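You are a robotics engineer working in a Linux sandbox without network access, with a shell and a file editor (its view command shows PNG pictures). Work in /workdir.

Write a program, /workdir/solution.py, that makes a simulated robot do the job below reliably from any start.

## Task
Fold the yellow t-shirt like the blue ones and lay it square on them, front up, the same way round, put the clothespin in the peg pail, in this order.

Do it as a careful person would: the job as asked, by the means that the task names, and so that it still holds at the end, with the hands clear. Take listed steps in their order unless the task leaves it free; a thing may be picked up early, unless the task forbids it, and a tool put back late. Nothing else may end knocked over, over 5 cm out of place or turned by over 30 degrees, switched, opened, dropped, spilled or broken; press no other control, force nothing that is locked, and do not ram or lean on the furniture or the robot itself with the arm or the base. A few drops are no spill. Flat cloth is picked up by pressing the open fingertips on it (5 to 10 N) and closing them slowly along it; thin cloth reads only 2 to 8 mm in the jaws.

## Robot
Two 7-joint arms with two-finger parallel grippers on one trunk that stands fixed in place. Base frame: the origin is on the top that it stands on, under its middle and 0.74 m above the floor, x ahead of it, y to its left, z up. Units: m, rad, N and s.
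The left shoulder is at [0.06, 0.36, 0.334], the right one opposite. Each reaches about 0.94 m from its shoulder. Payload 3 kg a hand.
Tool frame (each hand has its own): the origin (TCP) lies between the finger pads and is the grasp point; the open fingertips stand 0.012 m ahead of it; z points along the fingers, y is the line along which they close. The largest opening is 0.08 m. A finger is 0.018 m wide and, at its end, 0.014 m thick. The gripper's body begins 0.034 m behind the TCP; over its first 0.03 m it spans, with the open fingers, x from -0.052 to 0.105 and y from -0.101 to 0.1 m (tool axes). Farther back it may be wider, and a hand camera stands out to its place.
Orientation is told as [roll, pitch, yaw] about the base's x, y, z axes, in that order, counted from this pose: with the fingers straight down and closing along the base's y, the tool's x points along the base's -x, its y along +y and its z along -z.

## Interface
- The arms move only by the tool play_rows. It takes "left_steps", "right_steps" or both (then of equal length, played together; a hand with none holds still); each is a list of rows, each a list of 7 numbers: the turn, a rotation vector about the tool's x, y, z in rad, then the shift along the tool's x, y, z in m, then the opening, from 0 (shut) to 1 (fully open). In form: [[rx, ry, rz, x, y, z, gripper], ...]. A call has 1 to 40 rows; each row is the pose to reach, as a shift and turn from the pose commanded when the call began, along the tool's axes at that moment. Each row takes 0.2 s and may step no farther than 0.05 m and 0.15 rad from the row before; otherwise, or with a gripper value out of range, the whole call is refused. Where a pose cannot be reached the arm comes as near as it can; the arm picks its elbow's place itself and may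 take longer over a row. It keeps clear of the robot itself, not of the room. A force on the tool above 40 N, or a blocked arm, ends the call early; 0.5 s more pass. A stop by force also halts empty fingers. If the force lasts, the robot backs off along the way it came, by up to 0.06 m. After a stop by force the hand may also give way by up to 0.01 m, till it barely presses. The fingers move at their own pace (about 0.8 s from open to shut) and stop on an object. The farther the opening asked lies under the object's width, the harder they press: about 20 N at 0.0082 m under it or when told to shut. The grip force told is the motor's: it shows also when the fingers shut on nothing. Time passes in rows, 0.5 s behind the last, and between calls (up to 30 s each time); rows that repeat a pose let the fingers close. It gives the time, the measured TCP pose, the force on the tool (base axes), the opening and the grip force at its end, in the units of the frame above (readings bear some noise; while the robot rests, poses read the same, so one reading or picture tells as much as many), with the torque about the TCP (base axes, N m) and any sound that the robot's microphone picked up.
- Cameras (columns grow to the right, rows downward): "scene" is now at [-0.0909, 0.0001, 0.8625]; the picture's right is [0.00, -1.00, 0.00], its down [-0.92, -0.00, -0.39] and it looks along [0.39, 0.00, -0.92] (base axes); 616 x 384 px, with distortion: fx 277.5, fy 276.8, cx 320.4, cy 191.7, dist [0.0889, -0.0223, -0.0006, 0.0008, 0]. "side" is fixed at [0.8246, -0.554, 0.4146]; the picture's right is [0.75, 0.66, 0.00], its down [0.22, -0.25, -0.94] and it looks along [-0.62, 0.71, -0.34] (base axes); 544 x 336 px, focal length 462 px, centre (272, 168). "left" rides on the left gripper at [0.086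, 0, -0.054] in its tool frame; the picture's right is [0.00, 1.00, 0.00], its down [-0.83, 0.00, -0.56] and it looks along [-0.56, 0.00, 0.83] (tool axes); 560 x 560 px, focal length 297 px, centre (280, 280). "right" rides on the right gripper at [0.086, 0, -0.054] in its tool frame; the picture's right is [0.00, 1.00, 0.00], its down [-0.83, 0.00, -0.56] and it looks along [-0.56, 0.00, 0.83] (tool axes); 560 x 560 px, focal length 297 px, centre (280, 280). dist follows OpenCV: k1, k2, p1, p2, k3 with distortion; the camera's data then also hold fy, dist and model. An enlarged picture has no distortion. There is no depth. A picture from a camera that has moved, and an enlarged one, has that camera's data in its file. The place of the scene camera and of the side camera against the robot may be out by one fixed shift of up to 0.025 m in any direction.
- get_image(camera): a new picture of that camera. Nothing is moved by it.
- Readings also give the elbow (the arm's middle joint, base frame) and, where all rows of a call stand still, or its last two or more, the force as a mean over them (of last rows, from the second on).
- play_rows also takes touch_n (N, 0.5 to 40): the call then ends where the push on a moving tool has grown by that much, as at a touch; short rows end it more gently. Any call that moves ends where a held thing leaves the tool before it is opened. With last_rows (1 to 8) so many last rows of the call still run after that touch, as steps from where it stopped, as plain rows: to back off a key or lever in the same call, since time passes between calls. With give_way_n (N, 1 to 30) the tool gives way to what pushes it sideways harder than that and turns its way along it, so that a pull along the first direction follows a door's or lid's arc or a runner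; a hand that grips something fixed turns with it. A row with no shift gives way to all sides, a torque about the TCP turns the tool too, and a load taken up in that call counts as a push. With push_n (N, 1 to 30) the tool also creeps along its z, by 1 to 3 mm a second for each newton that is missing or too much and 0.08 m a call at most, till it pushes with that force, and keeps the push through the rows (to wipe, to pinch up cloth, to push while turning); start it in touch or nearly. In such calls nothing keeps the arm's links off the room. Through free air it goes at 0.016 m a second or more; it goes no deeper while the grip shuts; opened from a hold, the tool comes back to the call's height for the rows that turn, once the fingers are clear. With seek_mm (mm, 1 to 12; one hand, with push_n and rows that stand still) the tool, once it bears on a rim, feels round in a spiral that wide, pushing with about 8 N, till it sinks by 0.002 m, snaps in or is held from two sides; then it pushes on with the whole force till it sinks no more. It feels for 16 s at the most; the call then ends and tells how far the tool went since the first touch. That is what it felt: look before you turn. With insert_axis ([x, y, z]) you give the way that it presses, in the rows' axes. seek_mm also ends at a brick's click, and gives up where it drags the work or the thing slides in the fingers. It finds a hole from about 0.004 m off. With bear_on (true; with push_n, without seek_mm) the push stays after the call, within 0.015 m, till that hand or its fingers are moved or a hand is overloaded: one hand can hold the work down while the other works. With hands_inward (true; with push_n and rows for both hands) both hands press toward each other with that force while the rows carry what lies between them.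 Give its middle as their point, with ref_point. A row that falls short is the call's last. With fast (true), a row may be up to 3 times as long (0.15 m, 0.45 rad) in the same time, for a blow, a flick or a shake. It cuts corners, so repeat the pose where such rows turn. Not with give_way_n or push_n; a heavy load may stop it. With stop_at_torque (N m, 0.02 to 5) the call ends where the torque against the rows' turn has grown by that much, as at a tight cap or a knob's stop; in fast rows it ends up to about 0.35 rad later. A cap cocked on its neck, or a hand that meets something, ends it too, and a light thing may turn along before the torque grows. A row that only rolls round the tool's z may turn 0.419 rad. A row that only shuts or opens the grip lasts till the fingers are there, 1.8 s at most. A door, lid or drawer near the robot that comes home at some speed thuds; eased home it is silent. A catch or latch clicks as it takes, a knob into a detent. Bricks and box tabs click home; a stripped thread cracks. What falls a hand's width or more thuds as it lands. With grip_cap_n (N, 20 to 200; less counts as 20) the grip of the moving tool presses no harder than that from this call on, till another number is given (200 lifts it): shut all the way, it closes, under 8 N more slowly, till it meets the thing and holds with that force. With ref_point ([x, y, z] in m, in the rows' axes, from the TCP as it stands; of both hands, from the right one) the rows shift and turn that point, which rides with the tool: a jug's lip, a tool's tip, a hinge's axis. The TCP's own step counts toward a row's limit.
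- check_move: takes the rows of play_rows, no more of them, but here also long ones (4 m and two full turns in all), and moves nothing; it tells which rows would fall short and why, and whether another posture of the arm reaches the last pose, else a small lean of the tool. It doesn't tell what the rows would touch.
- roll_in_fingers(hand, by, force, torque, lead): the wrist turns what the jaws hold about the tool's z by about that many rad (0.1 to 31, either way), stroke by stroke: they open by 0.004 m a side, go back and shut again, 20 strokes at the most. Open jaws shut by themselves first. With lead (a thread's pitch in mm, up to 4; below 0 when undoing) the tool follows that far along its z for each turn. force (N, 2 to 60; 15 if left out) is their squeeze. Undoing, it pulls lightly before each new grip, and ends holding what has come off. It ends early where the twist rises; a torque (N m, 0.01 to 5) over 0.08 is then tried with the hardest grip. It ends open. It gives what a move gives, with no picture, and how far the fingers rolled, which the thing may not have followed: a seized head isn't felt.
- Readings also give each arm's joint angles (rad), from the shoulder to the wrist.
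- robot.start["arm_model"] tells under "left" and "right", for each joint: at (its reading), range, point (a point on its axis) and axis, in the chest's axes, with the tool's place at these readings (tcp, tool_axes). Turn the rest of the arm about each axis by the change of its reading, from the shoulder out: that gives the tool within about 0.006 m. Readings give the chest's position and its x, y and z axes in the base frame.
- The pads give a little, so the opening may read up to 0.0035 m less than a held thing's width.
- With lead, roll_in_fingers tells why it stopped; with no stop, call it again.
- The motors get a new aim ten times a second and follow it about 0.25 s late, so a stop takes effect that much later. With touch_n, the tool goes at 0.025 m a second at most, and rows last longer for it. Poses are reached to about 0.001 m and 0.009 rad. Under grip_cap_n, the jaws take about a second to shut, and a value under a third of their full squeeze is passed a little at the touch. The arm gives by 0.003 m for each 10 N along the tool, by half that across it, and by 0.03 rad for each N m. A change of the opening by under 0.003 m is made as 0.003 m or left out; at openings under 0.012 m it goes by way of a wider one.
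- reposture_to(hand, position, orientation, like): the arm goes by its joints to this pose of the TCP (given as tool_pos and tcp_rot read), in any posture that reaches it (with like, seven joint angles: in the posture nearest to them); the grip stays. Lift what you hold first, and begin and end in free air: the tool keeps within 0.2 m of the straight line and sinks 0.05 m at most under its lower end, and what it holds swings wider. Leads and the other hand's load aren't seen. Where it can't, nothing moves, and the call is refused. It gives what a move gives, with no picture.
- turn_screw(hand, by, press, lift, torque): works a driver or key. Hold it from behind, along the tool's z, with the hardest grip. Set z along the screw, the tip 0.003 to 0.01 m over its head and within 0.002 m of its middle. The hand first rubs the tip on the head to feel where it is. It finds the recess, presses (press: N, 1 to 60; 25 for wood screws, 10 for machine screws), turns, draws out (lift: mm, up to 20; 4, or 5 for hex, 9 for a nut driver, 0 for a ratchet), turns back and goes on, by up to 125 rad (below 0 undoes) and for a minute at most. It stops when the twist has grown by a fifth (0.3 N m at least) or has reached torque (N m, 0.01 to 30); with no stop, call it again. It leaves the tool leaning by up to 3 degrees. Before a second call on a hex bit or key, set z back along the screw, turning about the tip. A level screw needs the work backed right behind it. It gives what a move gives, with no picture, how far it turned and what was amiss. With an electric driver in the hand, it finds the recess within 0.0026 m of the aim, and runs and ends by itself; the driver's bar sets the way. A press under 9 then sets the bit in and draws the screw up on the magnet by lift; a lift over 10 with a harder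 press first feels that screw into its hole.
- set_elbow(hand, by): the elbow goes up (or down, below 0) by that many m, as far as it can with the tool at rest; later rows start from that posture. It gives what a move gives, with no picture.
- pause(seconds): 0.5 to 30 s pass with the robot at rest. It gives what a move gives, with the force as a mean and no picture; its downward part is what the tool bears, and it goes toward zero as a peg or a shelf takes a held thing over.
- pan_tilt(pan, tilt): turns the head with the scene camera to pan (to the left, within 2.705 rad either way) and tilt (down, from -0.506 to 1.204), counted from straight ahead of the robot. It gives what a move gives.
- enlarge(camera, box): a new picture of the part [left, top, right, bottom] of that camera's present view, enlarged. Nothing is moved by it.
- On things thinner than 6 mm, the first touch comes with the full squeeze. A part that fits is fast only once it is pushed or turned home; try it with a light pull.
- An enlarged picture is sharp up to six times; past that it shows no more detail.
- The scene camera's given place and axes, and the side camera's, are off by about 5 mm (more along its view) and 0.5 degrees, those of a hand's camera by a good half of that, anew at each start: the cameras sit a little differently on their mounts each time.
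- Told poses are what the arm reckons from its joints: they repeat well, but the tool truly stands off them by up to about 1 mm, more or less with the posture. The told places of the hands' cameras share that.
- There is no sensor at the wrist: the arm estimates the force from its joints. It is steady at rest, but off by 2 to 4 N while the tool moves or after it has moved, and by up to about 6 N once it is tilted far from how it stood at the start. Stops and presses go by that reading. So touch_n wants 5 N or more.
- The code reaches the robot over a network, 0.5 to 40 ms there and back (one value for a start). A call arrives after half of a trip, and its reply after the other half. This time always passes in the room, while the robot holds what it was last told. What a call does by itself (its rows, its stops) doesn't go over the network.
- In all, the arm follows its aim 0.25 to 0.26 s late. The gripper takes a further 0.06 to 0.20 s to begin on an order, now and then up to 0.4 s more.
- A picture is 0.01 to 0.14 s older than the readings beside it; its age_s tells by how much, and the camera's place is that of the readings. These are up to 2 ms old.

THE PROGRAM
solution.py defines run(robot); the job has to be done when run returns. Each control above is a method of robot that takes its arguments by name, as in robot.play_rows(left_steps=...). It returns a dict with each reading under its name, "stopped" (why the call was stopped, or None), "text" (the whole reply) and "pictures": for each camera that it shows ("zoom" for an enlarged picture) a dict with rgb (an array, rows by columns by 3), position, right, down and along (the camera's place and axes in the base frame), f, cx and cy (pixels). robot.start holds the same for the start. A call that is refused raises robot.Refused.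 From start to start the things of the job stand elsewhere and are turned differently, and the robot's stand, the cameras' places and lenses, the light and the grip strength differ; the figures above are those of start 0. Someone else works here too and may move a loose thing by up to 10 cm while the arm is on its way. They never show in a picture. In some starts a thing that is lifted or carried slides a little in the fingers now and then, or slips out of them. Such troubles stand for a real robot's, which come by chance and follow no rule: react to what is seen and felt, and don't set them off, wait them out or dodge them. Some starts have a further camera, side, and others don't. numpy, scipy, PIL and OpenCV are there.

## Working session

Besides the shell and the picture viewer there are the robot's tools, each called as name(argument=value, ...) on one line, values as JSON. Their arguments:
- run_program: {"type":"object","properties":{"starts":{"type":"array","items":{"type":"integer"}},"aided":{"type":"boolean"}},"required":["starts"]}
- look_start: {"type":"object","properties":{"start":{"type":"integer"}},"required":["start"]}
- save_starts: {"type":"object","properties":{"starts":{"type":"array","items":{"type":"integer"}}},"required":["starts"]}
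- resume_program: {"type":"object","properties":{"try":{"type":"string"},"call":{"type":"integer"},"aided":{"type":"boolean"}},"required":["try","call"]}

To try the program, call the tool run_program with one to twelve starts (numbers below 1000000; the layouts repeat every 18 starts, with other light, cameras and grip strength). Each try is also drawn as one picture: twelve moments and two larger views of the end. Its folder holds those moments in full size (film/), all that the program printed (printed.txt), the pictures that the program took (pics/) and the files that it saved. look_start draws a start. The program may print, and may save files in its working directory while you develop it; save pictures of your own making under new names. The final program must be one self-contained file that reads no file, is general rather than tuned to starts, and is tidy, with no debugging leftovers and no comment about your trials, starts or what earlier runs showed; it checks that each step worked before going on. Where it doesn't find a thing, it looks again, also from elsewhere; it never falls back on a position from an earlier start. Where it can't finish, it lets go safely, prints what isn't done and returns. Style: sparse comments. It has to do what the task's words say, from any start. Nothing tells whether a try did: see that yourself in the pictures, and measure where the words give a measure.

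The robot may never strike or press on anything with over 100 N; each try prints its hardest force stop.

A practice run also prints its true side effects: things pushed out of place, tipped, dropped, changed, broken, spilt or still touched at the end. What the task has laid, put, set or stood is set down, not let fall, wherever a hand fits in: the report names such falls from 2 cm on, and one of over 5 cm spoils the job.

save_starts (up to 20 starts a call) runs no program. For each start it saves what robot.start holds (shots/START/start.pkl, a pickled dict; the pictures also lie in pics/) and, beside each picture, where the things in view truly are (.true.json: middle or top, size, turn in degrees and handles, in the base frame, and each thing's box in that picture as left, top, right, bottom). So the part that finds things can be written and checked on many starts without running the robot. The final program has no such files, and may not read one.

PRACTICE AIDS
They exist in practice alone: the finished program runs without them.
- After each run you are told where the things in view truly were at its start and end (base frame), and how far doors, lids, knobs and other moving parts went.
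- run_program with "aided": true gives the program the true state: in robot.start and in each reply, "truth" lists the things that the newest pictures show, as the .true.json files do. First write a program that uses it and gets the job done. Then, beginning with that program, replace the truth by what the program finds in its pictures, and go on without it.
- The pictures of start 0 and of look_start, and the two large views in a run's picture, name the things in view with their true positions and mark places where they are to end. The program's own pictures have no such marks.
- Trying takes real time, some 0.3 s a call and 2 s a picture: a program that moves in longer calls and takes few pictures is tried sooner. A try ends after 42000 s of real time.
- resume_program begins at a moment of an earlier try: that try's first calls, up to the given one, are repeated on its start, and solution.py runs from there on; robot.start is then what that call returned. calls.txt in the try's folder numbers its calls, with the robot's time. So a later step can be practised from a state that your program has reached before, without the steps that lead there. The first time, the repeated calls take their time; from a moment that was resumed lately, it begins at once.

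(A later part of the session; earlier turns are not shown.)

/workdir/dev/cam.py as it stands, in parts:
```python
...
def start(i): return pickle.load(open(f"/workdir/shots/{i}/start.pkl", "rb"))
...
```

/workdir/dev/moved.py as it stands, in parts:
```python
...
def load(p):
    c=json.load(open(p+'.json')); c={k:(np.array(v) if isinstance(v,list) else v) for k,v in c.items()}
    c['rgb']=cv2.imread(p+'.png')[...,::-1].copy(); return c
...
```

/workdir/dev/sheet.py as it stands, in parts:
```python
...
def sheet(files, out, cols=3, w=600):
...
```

```bash
cd /workdir/runs; r=$(ls -d 0*_start36 | tail -1 | cut -c1-3); for s in 36 39 53 40; do echo == $s; grep RES ${r}_start$s/log.txt | cut -c1-700; done
```

```text
== 36
RES [(3.14, 0.0, 0.0), (3.24, 0.0, 0.0), (3.04, 0.0, 0.0), (3.34, 0.0, 0.0), (2.94, 0.0, 0.0), (3.44, 0.0, 0.0), (3.54, 0.0, 0.0), (2.84, 0.0, 0.0), (3.14, -0.35, -0.02), (3.14, 0.0, -0.02), (3.64, 0.0, 0.0), (3.24, -0.35, -0.02), (3.24, 0.0, -0.02), (3.74, 0.0, 0.0), (3.04, -0.35, -0.02), (3.04, 0.0, -0.02), (3.34, -0.35, -0.02), (2.74, 0.0, 0.0), (3.34, 0.0, -0.02), (3.84, 0.0, 0.0), (3.44, -0.35, -0.02), (2.94, 0.0, -0.02), (2.94, -0.35, -0.02), (-0.3, 0.0, 0.0), (3.44, 0.0, -0.02), (-0.4, 0.0, 0.0), (3.54, -0.35, -0.02), (-0.1, 0.0, 0.02), (3.94, 0.0, 0.0), (3.74, -0.35, 0.0), (-0.2, 0.0, 0.02), (2.64, 0.0, 0.0), (3.54, 0.0, -0.02), (3.64, -0.35, -0.02), (2.84, 0.0, -0.02), (-0.3, 0.0, 0
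RES now       aaaaaaaabaabaababaaabaaaaabaa+aaabaa [-0.3, -0.41, -0.9, 2.2, -0.34, 1.23, -2.86]
RES b1.30 r0.50 aaaaaaaabaabaababaaabaaaaabaa+aaabaa [-0.09, -0.61, -0.96, 2.13, -0.51, 1.38, -1.56]
RES b0.80 r0.55 aaaaaaaabaabaababaaabaaaaabaa+aaabaa [-0.02, -0.05, -0.76, 1.89, -0.04, 1.29, 0.03]
RES b1.55 r0.55 aaaaaaaabaabaababaaababaaabaa+aaabaa [0.1, -0.5, -0.9, 1.85, -0.45, 1.52, 0.29]
RES b0.30 r0.50 aaaaaaaabaabaababaaabaaaaabaa+aaabaa [0.03, -0.2, -0.31, 2.05, -0.06, 1.28, 0.05]
== 39
RES [(0.0, 0.0, 0.0), (-0.1, 0.0, 0.0), (0.1, 0.0, 0.0), (0.2, 0.0, 0.0), (-0.2, 0.0, 0.0), (0.0, -0.35, 0.02), (0.3, 0.0, 0.0), (0.0, 0.0, 0.02), (-0.3, 0.0, 0.0), (0.1, 0.0, 0.02), (0.4, 0.0, 0.0), (-0.1, 0.0, 0.02), (-0.1, -0.35, 0.02), (3.14, 0.0, 0.0), (0.1, -0.35, 0.02), (0.2, 0.0, 0.02), (3.04, 0.0, 0.0), (2.94, 0.0, 0.0), (0.5, 0.0, 0.0), (2.84, 0.0, 0.0), (0.0, 0.3, -0.02), (0.3, 0.0, 0.02), (3.04, 0.0, -0.02), (0.6, 0.0, 0.0), (3.24, 0.0, 0.0), (-0.2, 0.0, 0.02), (0.2, -0.35, 0.02), (-0.2, 0.3, 0.0), (2.74, 0.0, 0.0), (0.7, 0.0, 0.0), (-0.1, 0.3, -0.02), (0.4, 0.0, 0.02), (-0.3, 0.3, 0.0), (3.34, 0.0, 0.0), (2.94, 0.0, -0.02), (0.3, -0.35, 0.02)]
RES now       aaaaabaaaaaababaaaaaaabaaabaaaaaaabb [-0.32, -0.39, -0.88, 2.2, -0.31, 1.22, -2.88]
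RES b1.30 r0.50 aaaaababaaaababaaaaaaabaaabaaaaaaabb [-0.05, -0.65, -0.96, 2.12, -0.55, 1.41, -1.45]
RES b0.80 r0.55 aaaaabaaaaaababaaaaaaabaaabaaaaaaabb [0.03, -0.06, -0.81, 1.89, -0.04, 1.29, 0.03]
RES b1.55 r0.55 aaaabbaabaaababaaaaaaabaaabaaaaaaabb [0.13, -0.5, -0.91, 1.85, -0.45, 1.52, 0.29]
RES b0.30 r0.50 aaaaabaaaaaabbbaaaaaaabaaabaaaaaaabb [0.02, -0.2, -0.3, 2.06, -0.06, 1.28, 0.05]
== 53
RES [(3.04, -0.35, 0.0), (3.34, 0.0, 0.0), (3.14, 0.0, 0.02), (2.94, -0.35, 0.0), (2.84, 0.0, 0.0), (2.84, -0.35, 0.0), (3.14, -0.35, 0.02), (2.74, 0.0, 0.0), (3.04, 0.0, 0.02), (2.74, -0.35, 0.0), (2.64, 0.0, 0.0), (3.04, -0.35, 0.02), (2.54, 0.0, 0.0), (3.44, 0.0, 0.0), (2.44, 0.0, 0.0), (2.94, 0.0, 0.02), (3.24, 0.0, -0.02), (3.24, 0.0, 0.02), (2.64, -0.35, 0.0), (2.84, 0.0, 0.02), (2.94, -0.35, 0.02), (2.74, 0.0, 0.02), (2.34, 0.0, 0.0), (2.64, 0.0, 0.02), (3.24, -0.35, 0.02), (3.44, -0.35, 0.0), (3.24, 0.3, 0.02), (3.34, 0.0, 0.02), (2.84, -0.35, 0.02), (2.54, 0.0, 0.02), (2.24, 0.0, 0.0), (2.54, -0.35, 0.0), (2.74, -0.35, 0.02), (3.44, 0.0, 0.02), (3.34, 0.3, 0.02), (3.34, -0.35, 0.02)
RES now       baababbaa+ababaaaaba+aaabbaa+aab+aab [-0.3, -0.39, -0.89, 2.19, -0.32, 1.22, -2.88]
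RES b1.30 r0.50 baababbaa+abaaaaaaba+aaabbaa+aab+aab [-0.05, -0.64, -0.97, 2.11, -0.55, 1.41, -1.49]
RES b0.80 r0.55 baababbaa+abaaaaaaba+aaabbaa+aab+aab [0.01, -0.06, -0.79, 1.89, -0.04, 1.29, 0.04]
RES b1.55 r0.55 baababbaa+abaaaaaaba+aaabbaa+aab+bab [0.11, -0.49, -0.91, 1.85, -0.44, 1.52, 0.29]
RES b0.30 r0.50 baababbaa+abaaaaaaba+aaabbaa+aab+aab [0.01, -0.2, -0.29, 2.06, -0.06, 1.28, 0.05]
== 40
RES [(3.14, 0.0, 0.0), (3.04, 0.0, 0.0), (3.24, 0.0, 0.0), (3.14, 0.0, -0.02), (3.24, 0.0, -0.02), (2.94, 0.0, 0.0), (3.34, 0.0, 0.0), (3.04, 0.0, -0.02), (3.34, 0.0, -0.02), (3.44, 0.0, 0.0), (2.94, 0.0, -0.02), (2.84, 0.0, 0.0), (3.54, 0.0, 0.0), (3.14, 0.3, 0.02), (0.0, 0.0, 0.0), (3.44, 0.0, -0.02), (3.14, -0.35, -0.02), (2.84, 0.0, -0.02), (3.64, 0.0, 0.0), (0.0, 0.0, 0.02), (3.24, -0.35, -0.02), (2.74, 0.0, 0.0), (-0.1, 0.0, 0.0), (3.74, 0.0, 0.0), (3.04, 0.3, 0.02), (3.24, 0.3, 0.02), (0.1, 0.0, 0.0), (-0.1, 0.0, 0.02), (2.74, 0.0, -0.02), (3.54, 0.0, -0.02), (3.04, -0.35, -0.02), (3.34, -0.35, -0.02), (-0.2, 0.0, 0.0), (0.1, 0.0, 0.02), (2.64, 0.0, 0.0), (2.94, 0.3, 0.02)]
RES now       +++aa++aa+a++aba+a+bb+b+aabbaa+bbb+a [-0.39, -0.37, -0.83, 2.21, -0.28, 1.2, -2.91]
RES b1.30 r0.50 aaaaaaaaaaaaaaba+aabbabaaabbaa+bbbaa [0.2, -0.86, -1.07, 2.03, -0.75, 1.58, 0.0]
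RES b0.80 r0.55 aaaaaaaaaaaaaaaa+aab+aaaaaabaa+babaa [0.07, -0.06, -0.86, 1.89, -0.05, 1.3, 0.03]
RES b1.55 r0.55 +++aa++aa+a++aba+a+b++b+aabbaa+bbb+a [0.29, -0.87, -1.02, 1.82, -0.79, 1.71, 0.52]
RES b0.30 r0.50 aaaaaaaaaaaaaaaa+aabbaaaaaabaa+babaa [0.03, -0.2, -0.3, 2.06, -0.06, 1.28, 0.05]
```

View /workdir/runs/027_start36/film.png

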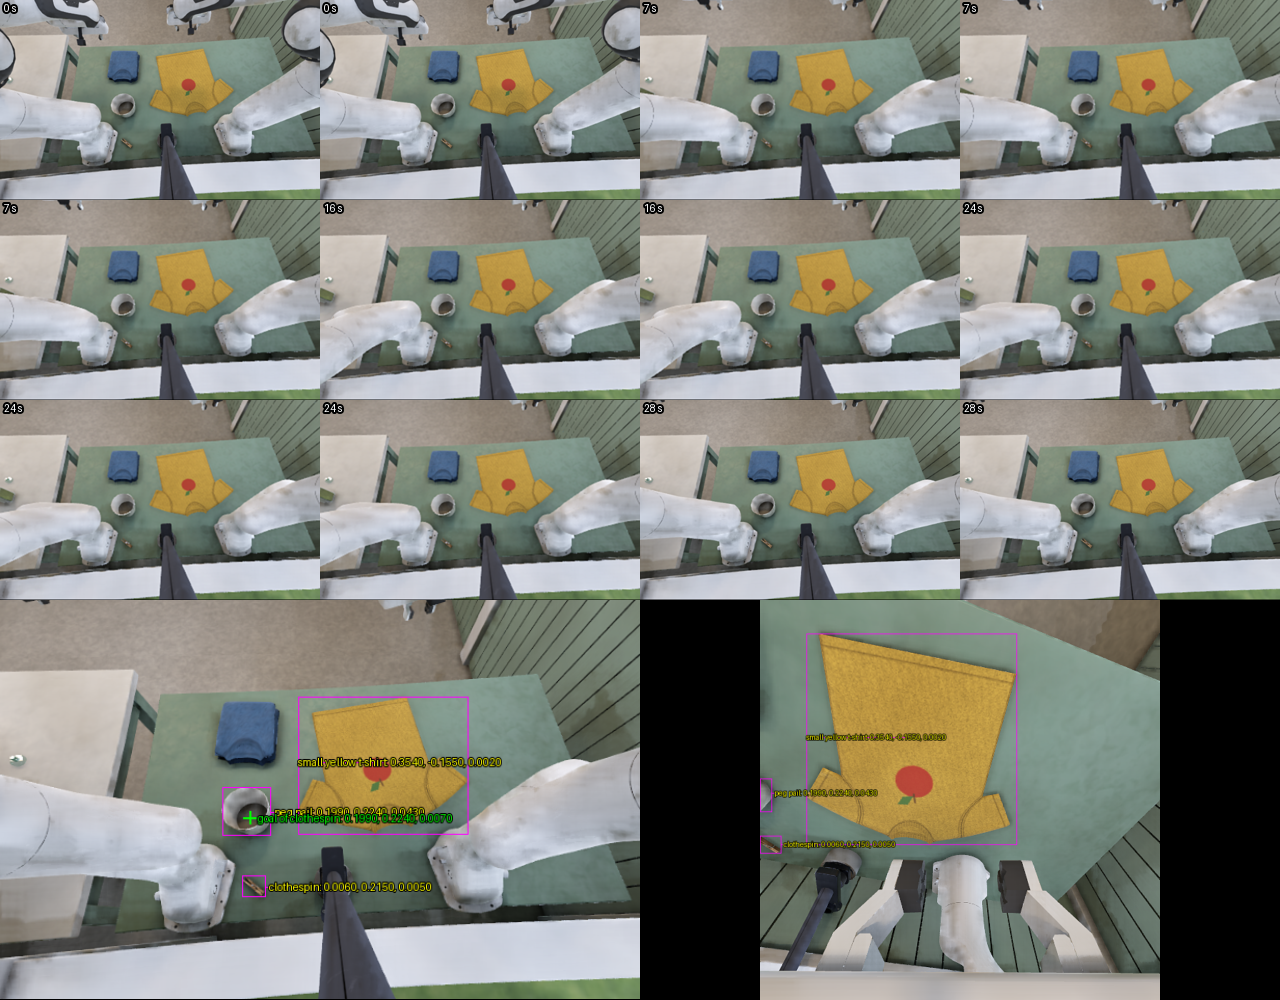

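```bash
cd /workdir; python3 - <<'E'
import pickle
s=pickle.load(open('shots/36/start.pkl','rb'))
for h in ('left','right'):
    m=s['arm_model'][h]
    for j in (m['joints'] if isinstance(m,dict) and 'joints' in m else m): print(h,j)
E
grep -v check_move runs/027_start36/calls.txt
```

```text
left at
left range
left point
left axis
left slides
left tcp
left tool_axes
right at
right range
right point
right axis
right slides
right tcp
right tool_axes
1 7.2 s play_rows
2 11.1 s play_rows
39 15.8 s reposture_to
76 19.6 s reposture_to
113 23.9 s reposture_to
150 27.3 s reposture_to
187 28.3 s get_image
188 28.3 s get_image
189 28.4 s get_image
```

```bash
cd /workdir/runs; python3 - <<'E'
import cv2,numpy as np,glob
T=[cv2.imread(f) for f in ('027_start36/snap_01_end.png','027_start53/snap_01_end.png','026_start36/snap_18_failed.png','026_start40/snap_18_pin_grasped.png')]
cv2.imwrite('/workdir/pics/sheet.png',np.vstack([t for t in T if t is not None]))
E
python3 - <<'E'
import pickle,numpy as np
s=pickle.load(open('/workdir/shots/36/start.pkl','rb'))
for h in ('left','right'):
    m=s['arm_model'][h]; print(h,np.round(m['range'],2).tolist(),np.round(m['axis'][0],2))
E
```

```text
left [[-2.86, 2.86], [-1.73, 1.73], [-2.86, 2.86], [0.1, 3.04], [-2.86, 2.86], [-0.58, 3.12], [-3.65, 2.08]] [ 0.  0. -1.]
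right [[-2.86, 2.86], [-1.73, 1.73], [-2.86, 2.86], [0.1, 3.04], [-2.86, 2.86], [-0.58, 3.12], [-3.65, 2.08]] [0. 0. 1.]
```

View /workdir/pics/sheet.png

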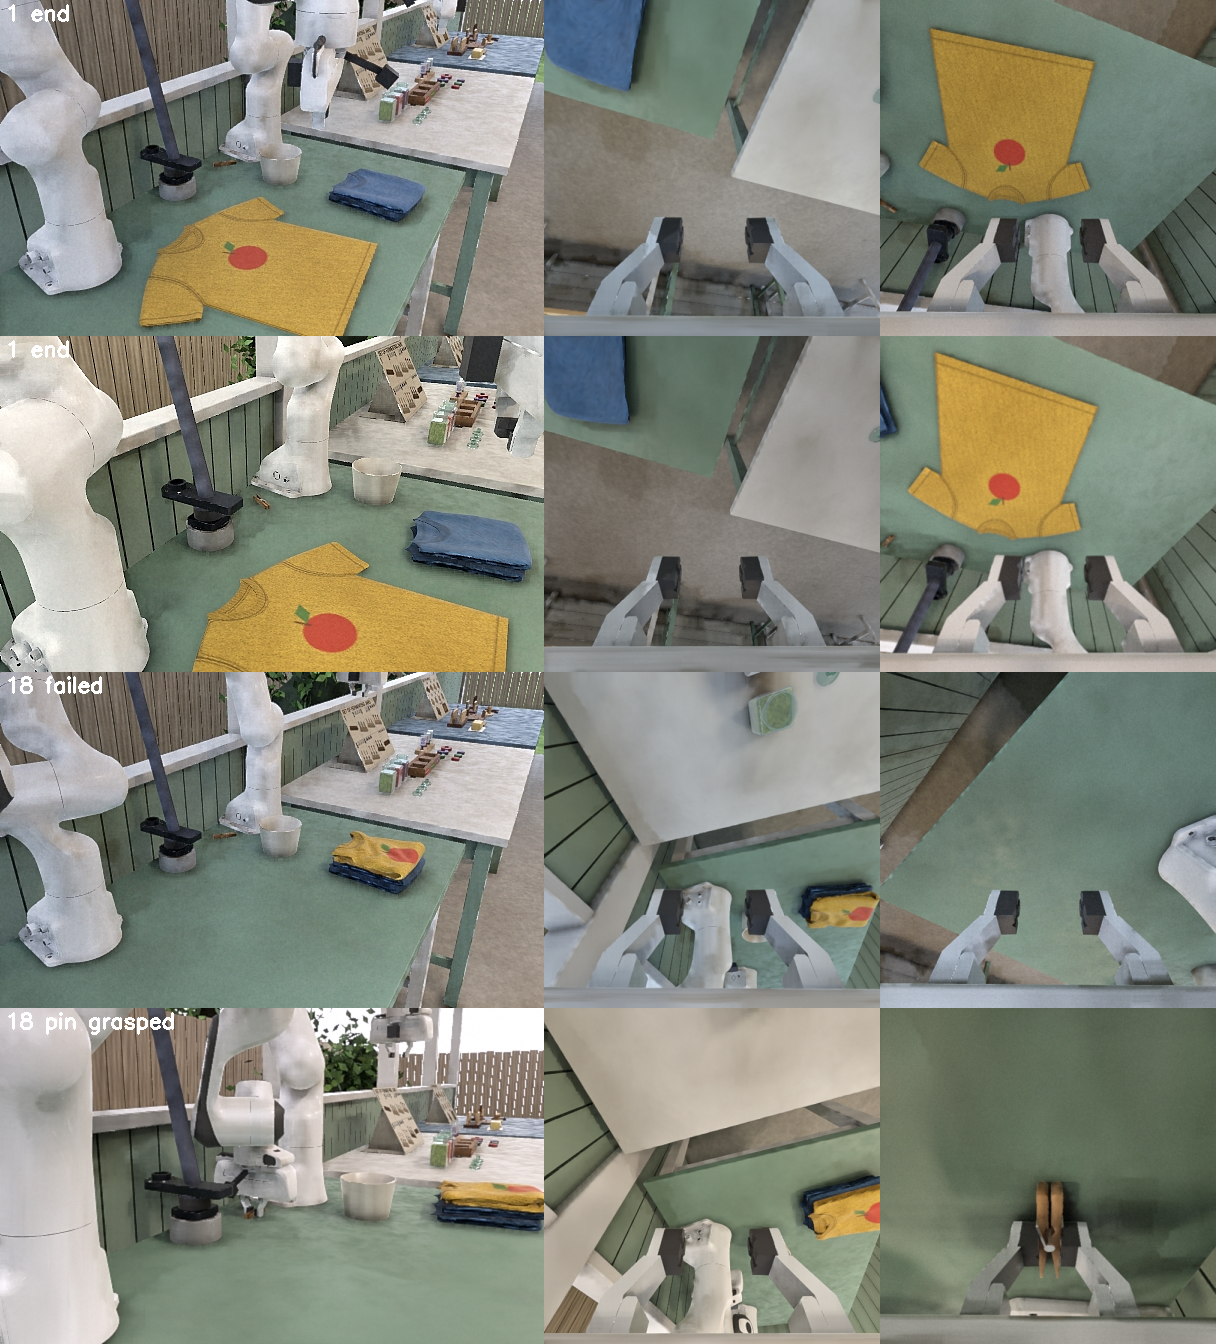

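```bash
cd /workdir/dev; ls; wc -l src/*.py; cat mk.sh; cat src/a_base.py src/b_see.py
```

```text
ba.py
cam.py
colors.py
dry.py
e1.py
e2.py
e3.py
e4.py
e5.py
e6.py
grips.py
grips2.py
joints.py
lg.sh
lib0.py
mk.sh
mock.py
moved.py
movedtest.py
old
paildbg.py
pailtest.py
pailtest2.py
probe_park.py
sheet.py
src
src_021
src_022
src_023
src_024
t_chroma.py
t_pile.py
t_plan.py
t_see.py
t_table.py
tiles.py
truebox.py
variants.py
zoomend.py
   59 src/a_base.py
  237 src/b_see.py
   63 src/c_plan.py
  223 src/d_arms.py
   88 src/d_room.py
  265 src/e_fold.py
  229 src/f_pin.py
   65 src/y_debug.py
   29 src/z_run.py
 1258 total
#!/bin/bash
cd /workdir/dev; cat src/[a-x]_*.py src/y_debug.py variants.py ${1:-src/z_run.py} > ../solution.py
"""Folds the yellow t-shirt, lays it on the blue pile, then puts the clothespin in the peg pail."""
import itertools
from contextlib import suppress

import cv2
import numpy as np
from scipy import ndimage
from scipy.spatial.transform import Rotation

HANDS = ("left", "right")
SHOULDER = {"left": np.array([0.06, 0.36, 0.334]), "right": np.array([0.06, -0.36, 0.334])}
UP = np.array([0.0, 0.0, 1.0])
JAWS = 0.08
TABLE_DEPTH = 0.755
PILE_TOP = 0.042
PAIL_TOP, PAIL_RADIUS = 0.085, 0.06
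PIN_LENGTH = 0.072
ONE_LAYER, TWO_LAYERS, PIN_WIDTH = 0.0012, 0.0029, 0.005  # the least that the jaws read on them
HALF = 0.091  # from the shirt's middle to each side fold

CELL = 0.002
GRID = np.stack(np.meshgrid(np.arange(-0.2, 1.0, CELL), np.arange(-0.8, 0.9, CELL), indexing="ij"), -1)
# Each cell's distance from the feet of the arms and of the camera mast.
FROM_ROBOT = np.min([np.linalg.norm(GRID - foot[:2], axis=-1) - radius
                     for foot, radius in ((SHOULDER["left"], 0.085), (SHOULDER["right"], 0.085), ((0, 0), 0.075))], 0)


class Failed(Exception):
    """A step that didn't work; another try may."""


def unit(angle):
    return np.array([np.cos(angle), np.sin(angle)])


def heading(vector):
    return np.arctan2(vector[1], vector[0])


def wrap(angle, middle=0.0):
    return (angle - middle + np.pi) % (2 * np.pi) - np.pi + middle


class Frame:
    """A place on the table: u runs along the angle, w to the left of it."""

    def __init__(self, origin, angle):
        self.origin, self.angle = np.array(origin[:2], float), angle
        self.axes = np.array([unit(angle), unit(angle + np.pi / 2)])

    def at(self, u, w, z=0.0):
        return np.append(self.origin + np.array([u, w]) @ self.axes, z)

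    def local(self, points):
        return (np.asarray(points)[..., :2] - self.origin) @ self.axes.T

    def moved(self, u, w, turn=0.0):
        return Frame(self.at(u, w), self.angle + turn)


# Seeing

def project(camera, points):
    offset = points - np.asarray(camera["position"])
    depth = offset @ camera["along"]
    x, y = (offset @ camera[axis] / np.maximum(depth, 1e-3) for axis in ("right", "down"))
    r2 = x * x + y * y
    valid = (depth > 0.02) & (r2 < 3)
    if camera.get("dist") is not None:
        k1, k2, p1, p2, k3 = camera["dist"]
        k = 1 + r2 * (k1 + r2 * (k2 + r2 * k3))
        x, y = x * k + 2 * p1 * x * y + p2 * (r2 + 2 * x * x), y * k + p1 * (r2 + 2 * y * y) + 2 * p2 * x * y
    pixels = np.stack([camera["cx"] + camera["f"] * x, camera["cy"] + camera.get("fy", camera["f"]) * y], -1)
    return np.where(valid[..., None], pixels - 0.5, -9.0).astype(np.float32)


class View:
    """A picture laid out on the grid as if all of it lay at height z, sorted by colour."""

    def __init__(self, camera, z):
        self.camera = camera
        pixels = project(camera, np.dstack([GRID, np.full(GRID.shape[:2], z)]))
        picture = cv2.GaussianBlur(camera["rgb"].astype(np.float32), (0, 0), 0.9)
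        rows, columns = picture.shape[:2]
        self.past_fingers = pixels[..., 1] < 0.61 * rows
        self.seen = (pixels.min(-1) > 1) & (pixels[..., 0] < columns - 2) & (pixels[..., 1] < rows - 2)
        red, self.light, blue = cv2.split(np.log(cv2.remap(picture, pixels, None, cv2.INTER_LINEAR) + 3))
        green, warm = self.light - (red + blue) / 2, red - blue
        # The table's own colour takes the colour cast out.
        plain = self.seen & (np.abs(green - 0.16) < 0.09) & (np.abs(warm) < 0.3)
        if plain.sum() > 500:
            green, warm = green - np.median(green[plain]) + 0.14, warm - np.median(warm[plain])
        self.yellow = self.seen & (warm > 0.75) & (green > 0.18) & (red > self.light)
        self.red = self.seen & (warm > 0.6) & (green < -0.12)
        self.cloth = self.seen & (warm > 0.5)
        self.blue = self.seen & (warm < -0.25) & (green > -0.06)
        self.table = self.seen & (np.abs(warm) < 0.25) & (green > 0.06) & (green < 0.4)
        self.wood = self.seen & (warm > 0.27) & (green > -0.1) & (green < 0.16)
        self.pale = self.seen & (np.abs(warm - 0.1) < 0.35) & (green < 0.085)


def blob(mask, weight=None):
    """The connected part of the mask that holds the most weight, with its holes filled."""
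    labels, count = ndimage.label(ndimage.binary_opening(mask))
    if not count:
        return np.zeros_like(mask)
    totals = np.bincount(labels.ravel(), (mask if weight is None else weight).ravel())
    return ndimage.binary_fill_holes(labels == 1 + np.argmax(totals[1:]))


def fuse(views, colour):
    """Where the views on average put a colour; cells that a view can't judge don't count."""
    votes, known = np.zeros((2, *GRID.shape[:2]), np.float32)
    for view in views:
        judged = getattr(view, colour) | view.blue | view.table
        votes += cv2.GaussianBlur(getattr(view, colour).astype(np.float32), (0, 0), 2.5)
        known += cv2.GaussianBlur(judged.astype(np.float32), (0, 0), 2.5)
    anywhere = np.any([getattr(view, colour) for view in views], 0)
    return anywhere & (votes > 0.5 * known)


def cloth_in(views):
    return blob(fuse(views, "cloth"), np.any([view.yellow for view in views], 0))


def area(mask):
    return mask.sum() * CELL ** 2


def inset(mask, distance):
    return ndimage.distance_transform_edt(mask) * CELL > distance


def clearance(mask):
    return (ndimage.distance_transform_edt(~mask) - ndimage.distance_transform_edt(mask)) * CELL


def distance_from(point):
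    return np.linalg.norm(GRID - point[:2], axis=-1)


def stray_area(mask, views, colour):
    """How much the views show of the colour well outside the mask, and of the table well inside it."""
    outside, stray = clearance(mask), 0.0
    for view in views:
        wrong = getattr(view, colour) & (outside > 0.014) & (outside < 0.1) | view.table & (outside < -0.014)
        stray += area(ndimage.binary_opening(wrong & view.past_fingers & (distance_from(view.camera["position"]) < 0.25)))
    note("moved?", stray=stray * 1e4)
    return stray


def border(points, axis, sign, low, high):
    """The outermost points to one side, one for each slice from low to high along the other axis."""
    found = []
    for start in np.arange(low, high, 2 * CELL):
        part = points[np.abs(points[:, 1 - axis] - start - CELL) < CELL]
        if len(part):
            found.append(part[np.argmax(sign * part[:, axis])])
    if len(found) < 2:
        raise Failed("the cloth's edge is not where it should be")
    return np.array(found)


def edge(points, axis, sign, low, high):
    return np.median(border(points, axis, sign, low, high)[:, axis])


def slope(line, axis):
    """A robust slope of a border along the given axis against the other one."""
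    half = len(line) // 2
    step = line[half:2 * half] - line[:half]
    return np.median(step[:, axis] / step[:, 1 - axis])


class Shirt:
    """The flat shirt. Its frame lies at the back of the neck, with u toward the hem."""

    def __init__(self, mask):
        points = GRID[mask]
        if area(mask) < 0.08:
            raise Failed("the yellow shirt is not in view")
        middle, sample = points.mean(0), points[::23]

        def symmetry(angle):
            frame = Frame(middle, angle)
            return lookup(mask, frame.origin + frame.local(sample) * [1, -1] @ frame.axes).mean()

        frame = Frame(middle, max(np.radians(np.arange(0, 180, 1.0)), key=symmetry))
        local = frame.local(points)
        if local[np.abs(local[:, 1]) > 0.85 * np.abs(local[:, 1]).max(), 0].mean() > 0:
            frame = frame.moved(0, 0, np.pi)
        for _ in range(2):
            local = frame.local(points)
            hem = edge(local, 0, 1, -0.1, 0.1)
            sides = [border(local, 1, sign, hem - 0.22, hem - 0.02) for sign in (1, -1)]
            turn = (slope(sides[0], 1) + slope(sides[1], 1) - 2 * slope(border(local, 0, 1, -0.13, 0.13), 0)) / 4
            left, right = (np.median(side[:, 1]) for side in sides)
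            frame = frame.moved(edge(local, 0, -1, -0.02, 0.02), (left + right) / 2, turn)
        self.frame, self.points = frame, frame.local(points)
        self.length = edge(self.points, 0, 1, -0.1, 0.1)
        self.half = (left - right) / 2
        self.span = np.abs(self.points[:, 1]).max()


def lookup(image, points):
    index = np.round((points[..., :2] - GRID[0, 0]) / CELL).astype(int)
    return image[np.clip(index[..., 0], 0, image.shape[0] - 1), np.clip(index[..., 1], 0, image.shape[1] - 1)]


class Box:
    """A folded garment: the frame lies in its middle, with u from the collar toward the fold."""

    def __init__(self, mask, angle):
        points = GRID[mask]
        frame = Frame(points.mean(0), angle)
        for _ in range(3):
            local = frame.local(points)
            sides = [border(local, 1, sign, -0.08, 0.08) for sign in (1, -1)]
            far = border(local, 0, 1, -0.065, 0.065)
            left, right = (np.median(side[:, 1]) for side in sides)
            near = np.percentile(border(local, 0, -1, -0.08, 0.08)[:, 0], 25)
            turn = (slope(sides[0], 1) + slope(sides[1], 1) - slope(far, 0)) / 3
            self.length, self.width = np.median(far[:, 0]) - near, left - right
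            frame = frame.moved(near + self.length / 2, (left + right) / 2, turn)
        self.frame, self.mask, self.points = frame, mask, frame.local(points)
        self.corners = np.array([frame.at(u * self.length, w * self.width)[:2] for u in (-0.5, 0.5) for w in (-0.5, 0.5)])


def find_pile(views):
    mask = fuse(views, "blue")
    mask = blob(mask, inset(mask, 0.04))
    if not 0.025 < area(mask) < 0.08:
        raise Failed("the blue pile is not in view")
    _, (a, b), degrees = cv2.minAreaRect(GRID[mask].astype(np.float32))
    box = Box(mask, np.radians(degrees if a > b else degrees + 90))
    # The collar's seams make its end the less even one.
    local, lines = box.frame.local(GRID), np.zeros(2)
    for view in views:
        relief = np.abs(ndimage.gaussian_laplace(view.light, 2.0))
        zones = [inset(view.blue, 0.014) & (np.abs(local[..., 1]) < 0.06) & (np.abs(local[..., 0] - end * 0.07) < 0.03)
                 for end in (-1, 1)]
        if min(zone.sum() for zone in zones) > 300:
            lines += [relief[zone].mean() for zone in zones]
    note("pile", lines=lines * 100)
    return Box(mask, box.frame.angle + (np.pi if lines[1] > lines[0] else 0))


def find_table(mask, about):
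    """A frame on the table's front edge, which is the longest straight border ahead; u points away from the wall."""
    rim, bins = GRID[mask & ~inset(mask, 1.5 * CELL)], np.arange(0.25, 1.0, 0.006)
    angles = about + np.radians(np.arange(-45, 45, 0.5))
    counts = np.array([np.histogram(rim @ unit(angle), bins)[0] for angle in angles])
    turn, index = np.unravel_index(np.argmax(counts), counts.shape)
    return Frame((bins[index] + 0.003) * unit(angles[turn]), angles[turn])


def disc_mean(mask, inner, outer):
    span = np.arange(-int(outer / CELL), int(outer / CELL) + 1) * CELL
    radius = np.hypot(*np.meshgrid(span, span))
    kernel = ((radius >= inner) & (radius <= outer)).astype(np.float32)
    return cv2.filter2D(mask.astype(np.float32), -1, kernel / kernel.sum())


def find_pail(cameras, allowed):
    """A pale ring of the rim's size with table around it, where no picture shows anything else."""
    score, elsewise = np.zeros((2, *GRID.shape[:2]), np.float32)
    for view in (View(camera, PAIL_TOP) for camera in cameras):
        known = (view.table | view.yellow | view.blue) & ~view.pale
        inside = disc_mean(view.pale, PAIL_RADIUS - 0.012, PAIL_RADIUS - 0.002) - 2 * disc_mean(known & view.table, 0, PAIL_RADIUS - 0.002)
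        around = disc_mean(known, PAIL_RADIUS + 0.002, PAIL_RADIUS + 0.012)
        score += (inside > 0.4) * (around > 0.35) * np.maximum(inside + around - 1, 0) ** 2 / view.camera["position"][2]
        elsewise = np.maximum(elsewise, disc_mean(known, 0, 0.025))
    score *= allowed & (elsewise < 0.6) & (FROM_ROBOT > 0.04)
    best = np.unravel_index(np.argmax(score), score.shape)
    note("pail", at=GRID[best], score=float(score[best]))
    return GRID[best] if score[best] > 0.15 else None


def pin_in_pail(camera, pail):
    return area(View(camera, 0.01).cloth & (distance_from(pail) < 0.045)) > 0.00015


def find_pin(camera, allowed):
    """A wooden thing of the clothespin's size with table around it, as a frame along it."""
    view = View(camera, 0.007)
    labels, count = ndimage.label(ndimage.binary_closing(view.wood | view.cloth, iterations=2))
    sizes, found = np.bincount(labels.ravel(), minlength=count + 1) * CELL ** 2, []
    for label in np.flatnonzero((sizes > 0.0004) & (sizes < 0.002)):
        mask = labels == label
        middle, sides, degrees = cv2.minAreaRect(GRID[mask].astype(np.float32))
        ring = ndimage.binary_dilation(mask, iterations=7) & ~ndimage.binary_dilation(mask, iterations=3)
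        misfit = abs(max(sides) - PIN_LENGTH) / 0.016 + max(0.0, min(sides) - 0.016) / 0.014
        note("pin?", at=np.array(middle), sides=np.array(sides), ring=view.table[ring].mean(), allowed=allowed[mask].mean())
        if misfit < 1 and view.table[ring].mean() > 0.6 and allowed[mask].all():
            found.append((misfit, Frame(middle, np.radians(degrees if sides[0] > sides[1] else degrees + 90))))
    return min(found, key=lambda one: one[0])[1] if found else None
```

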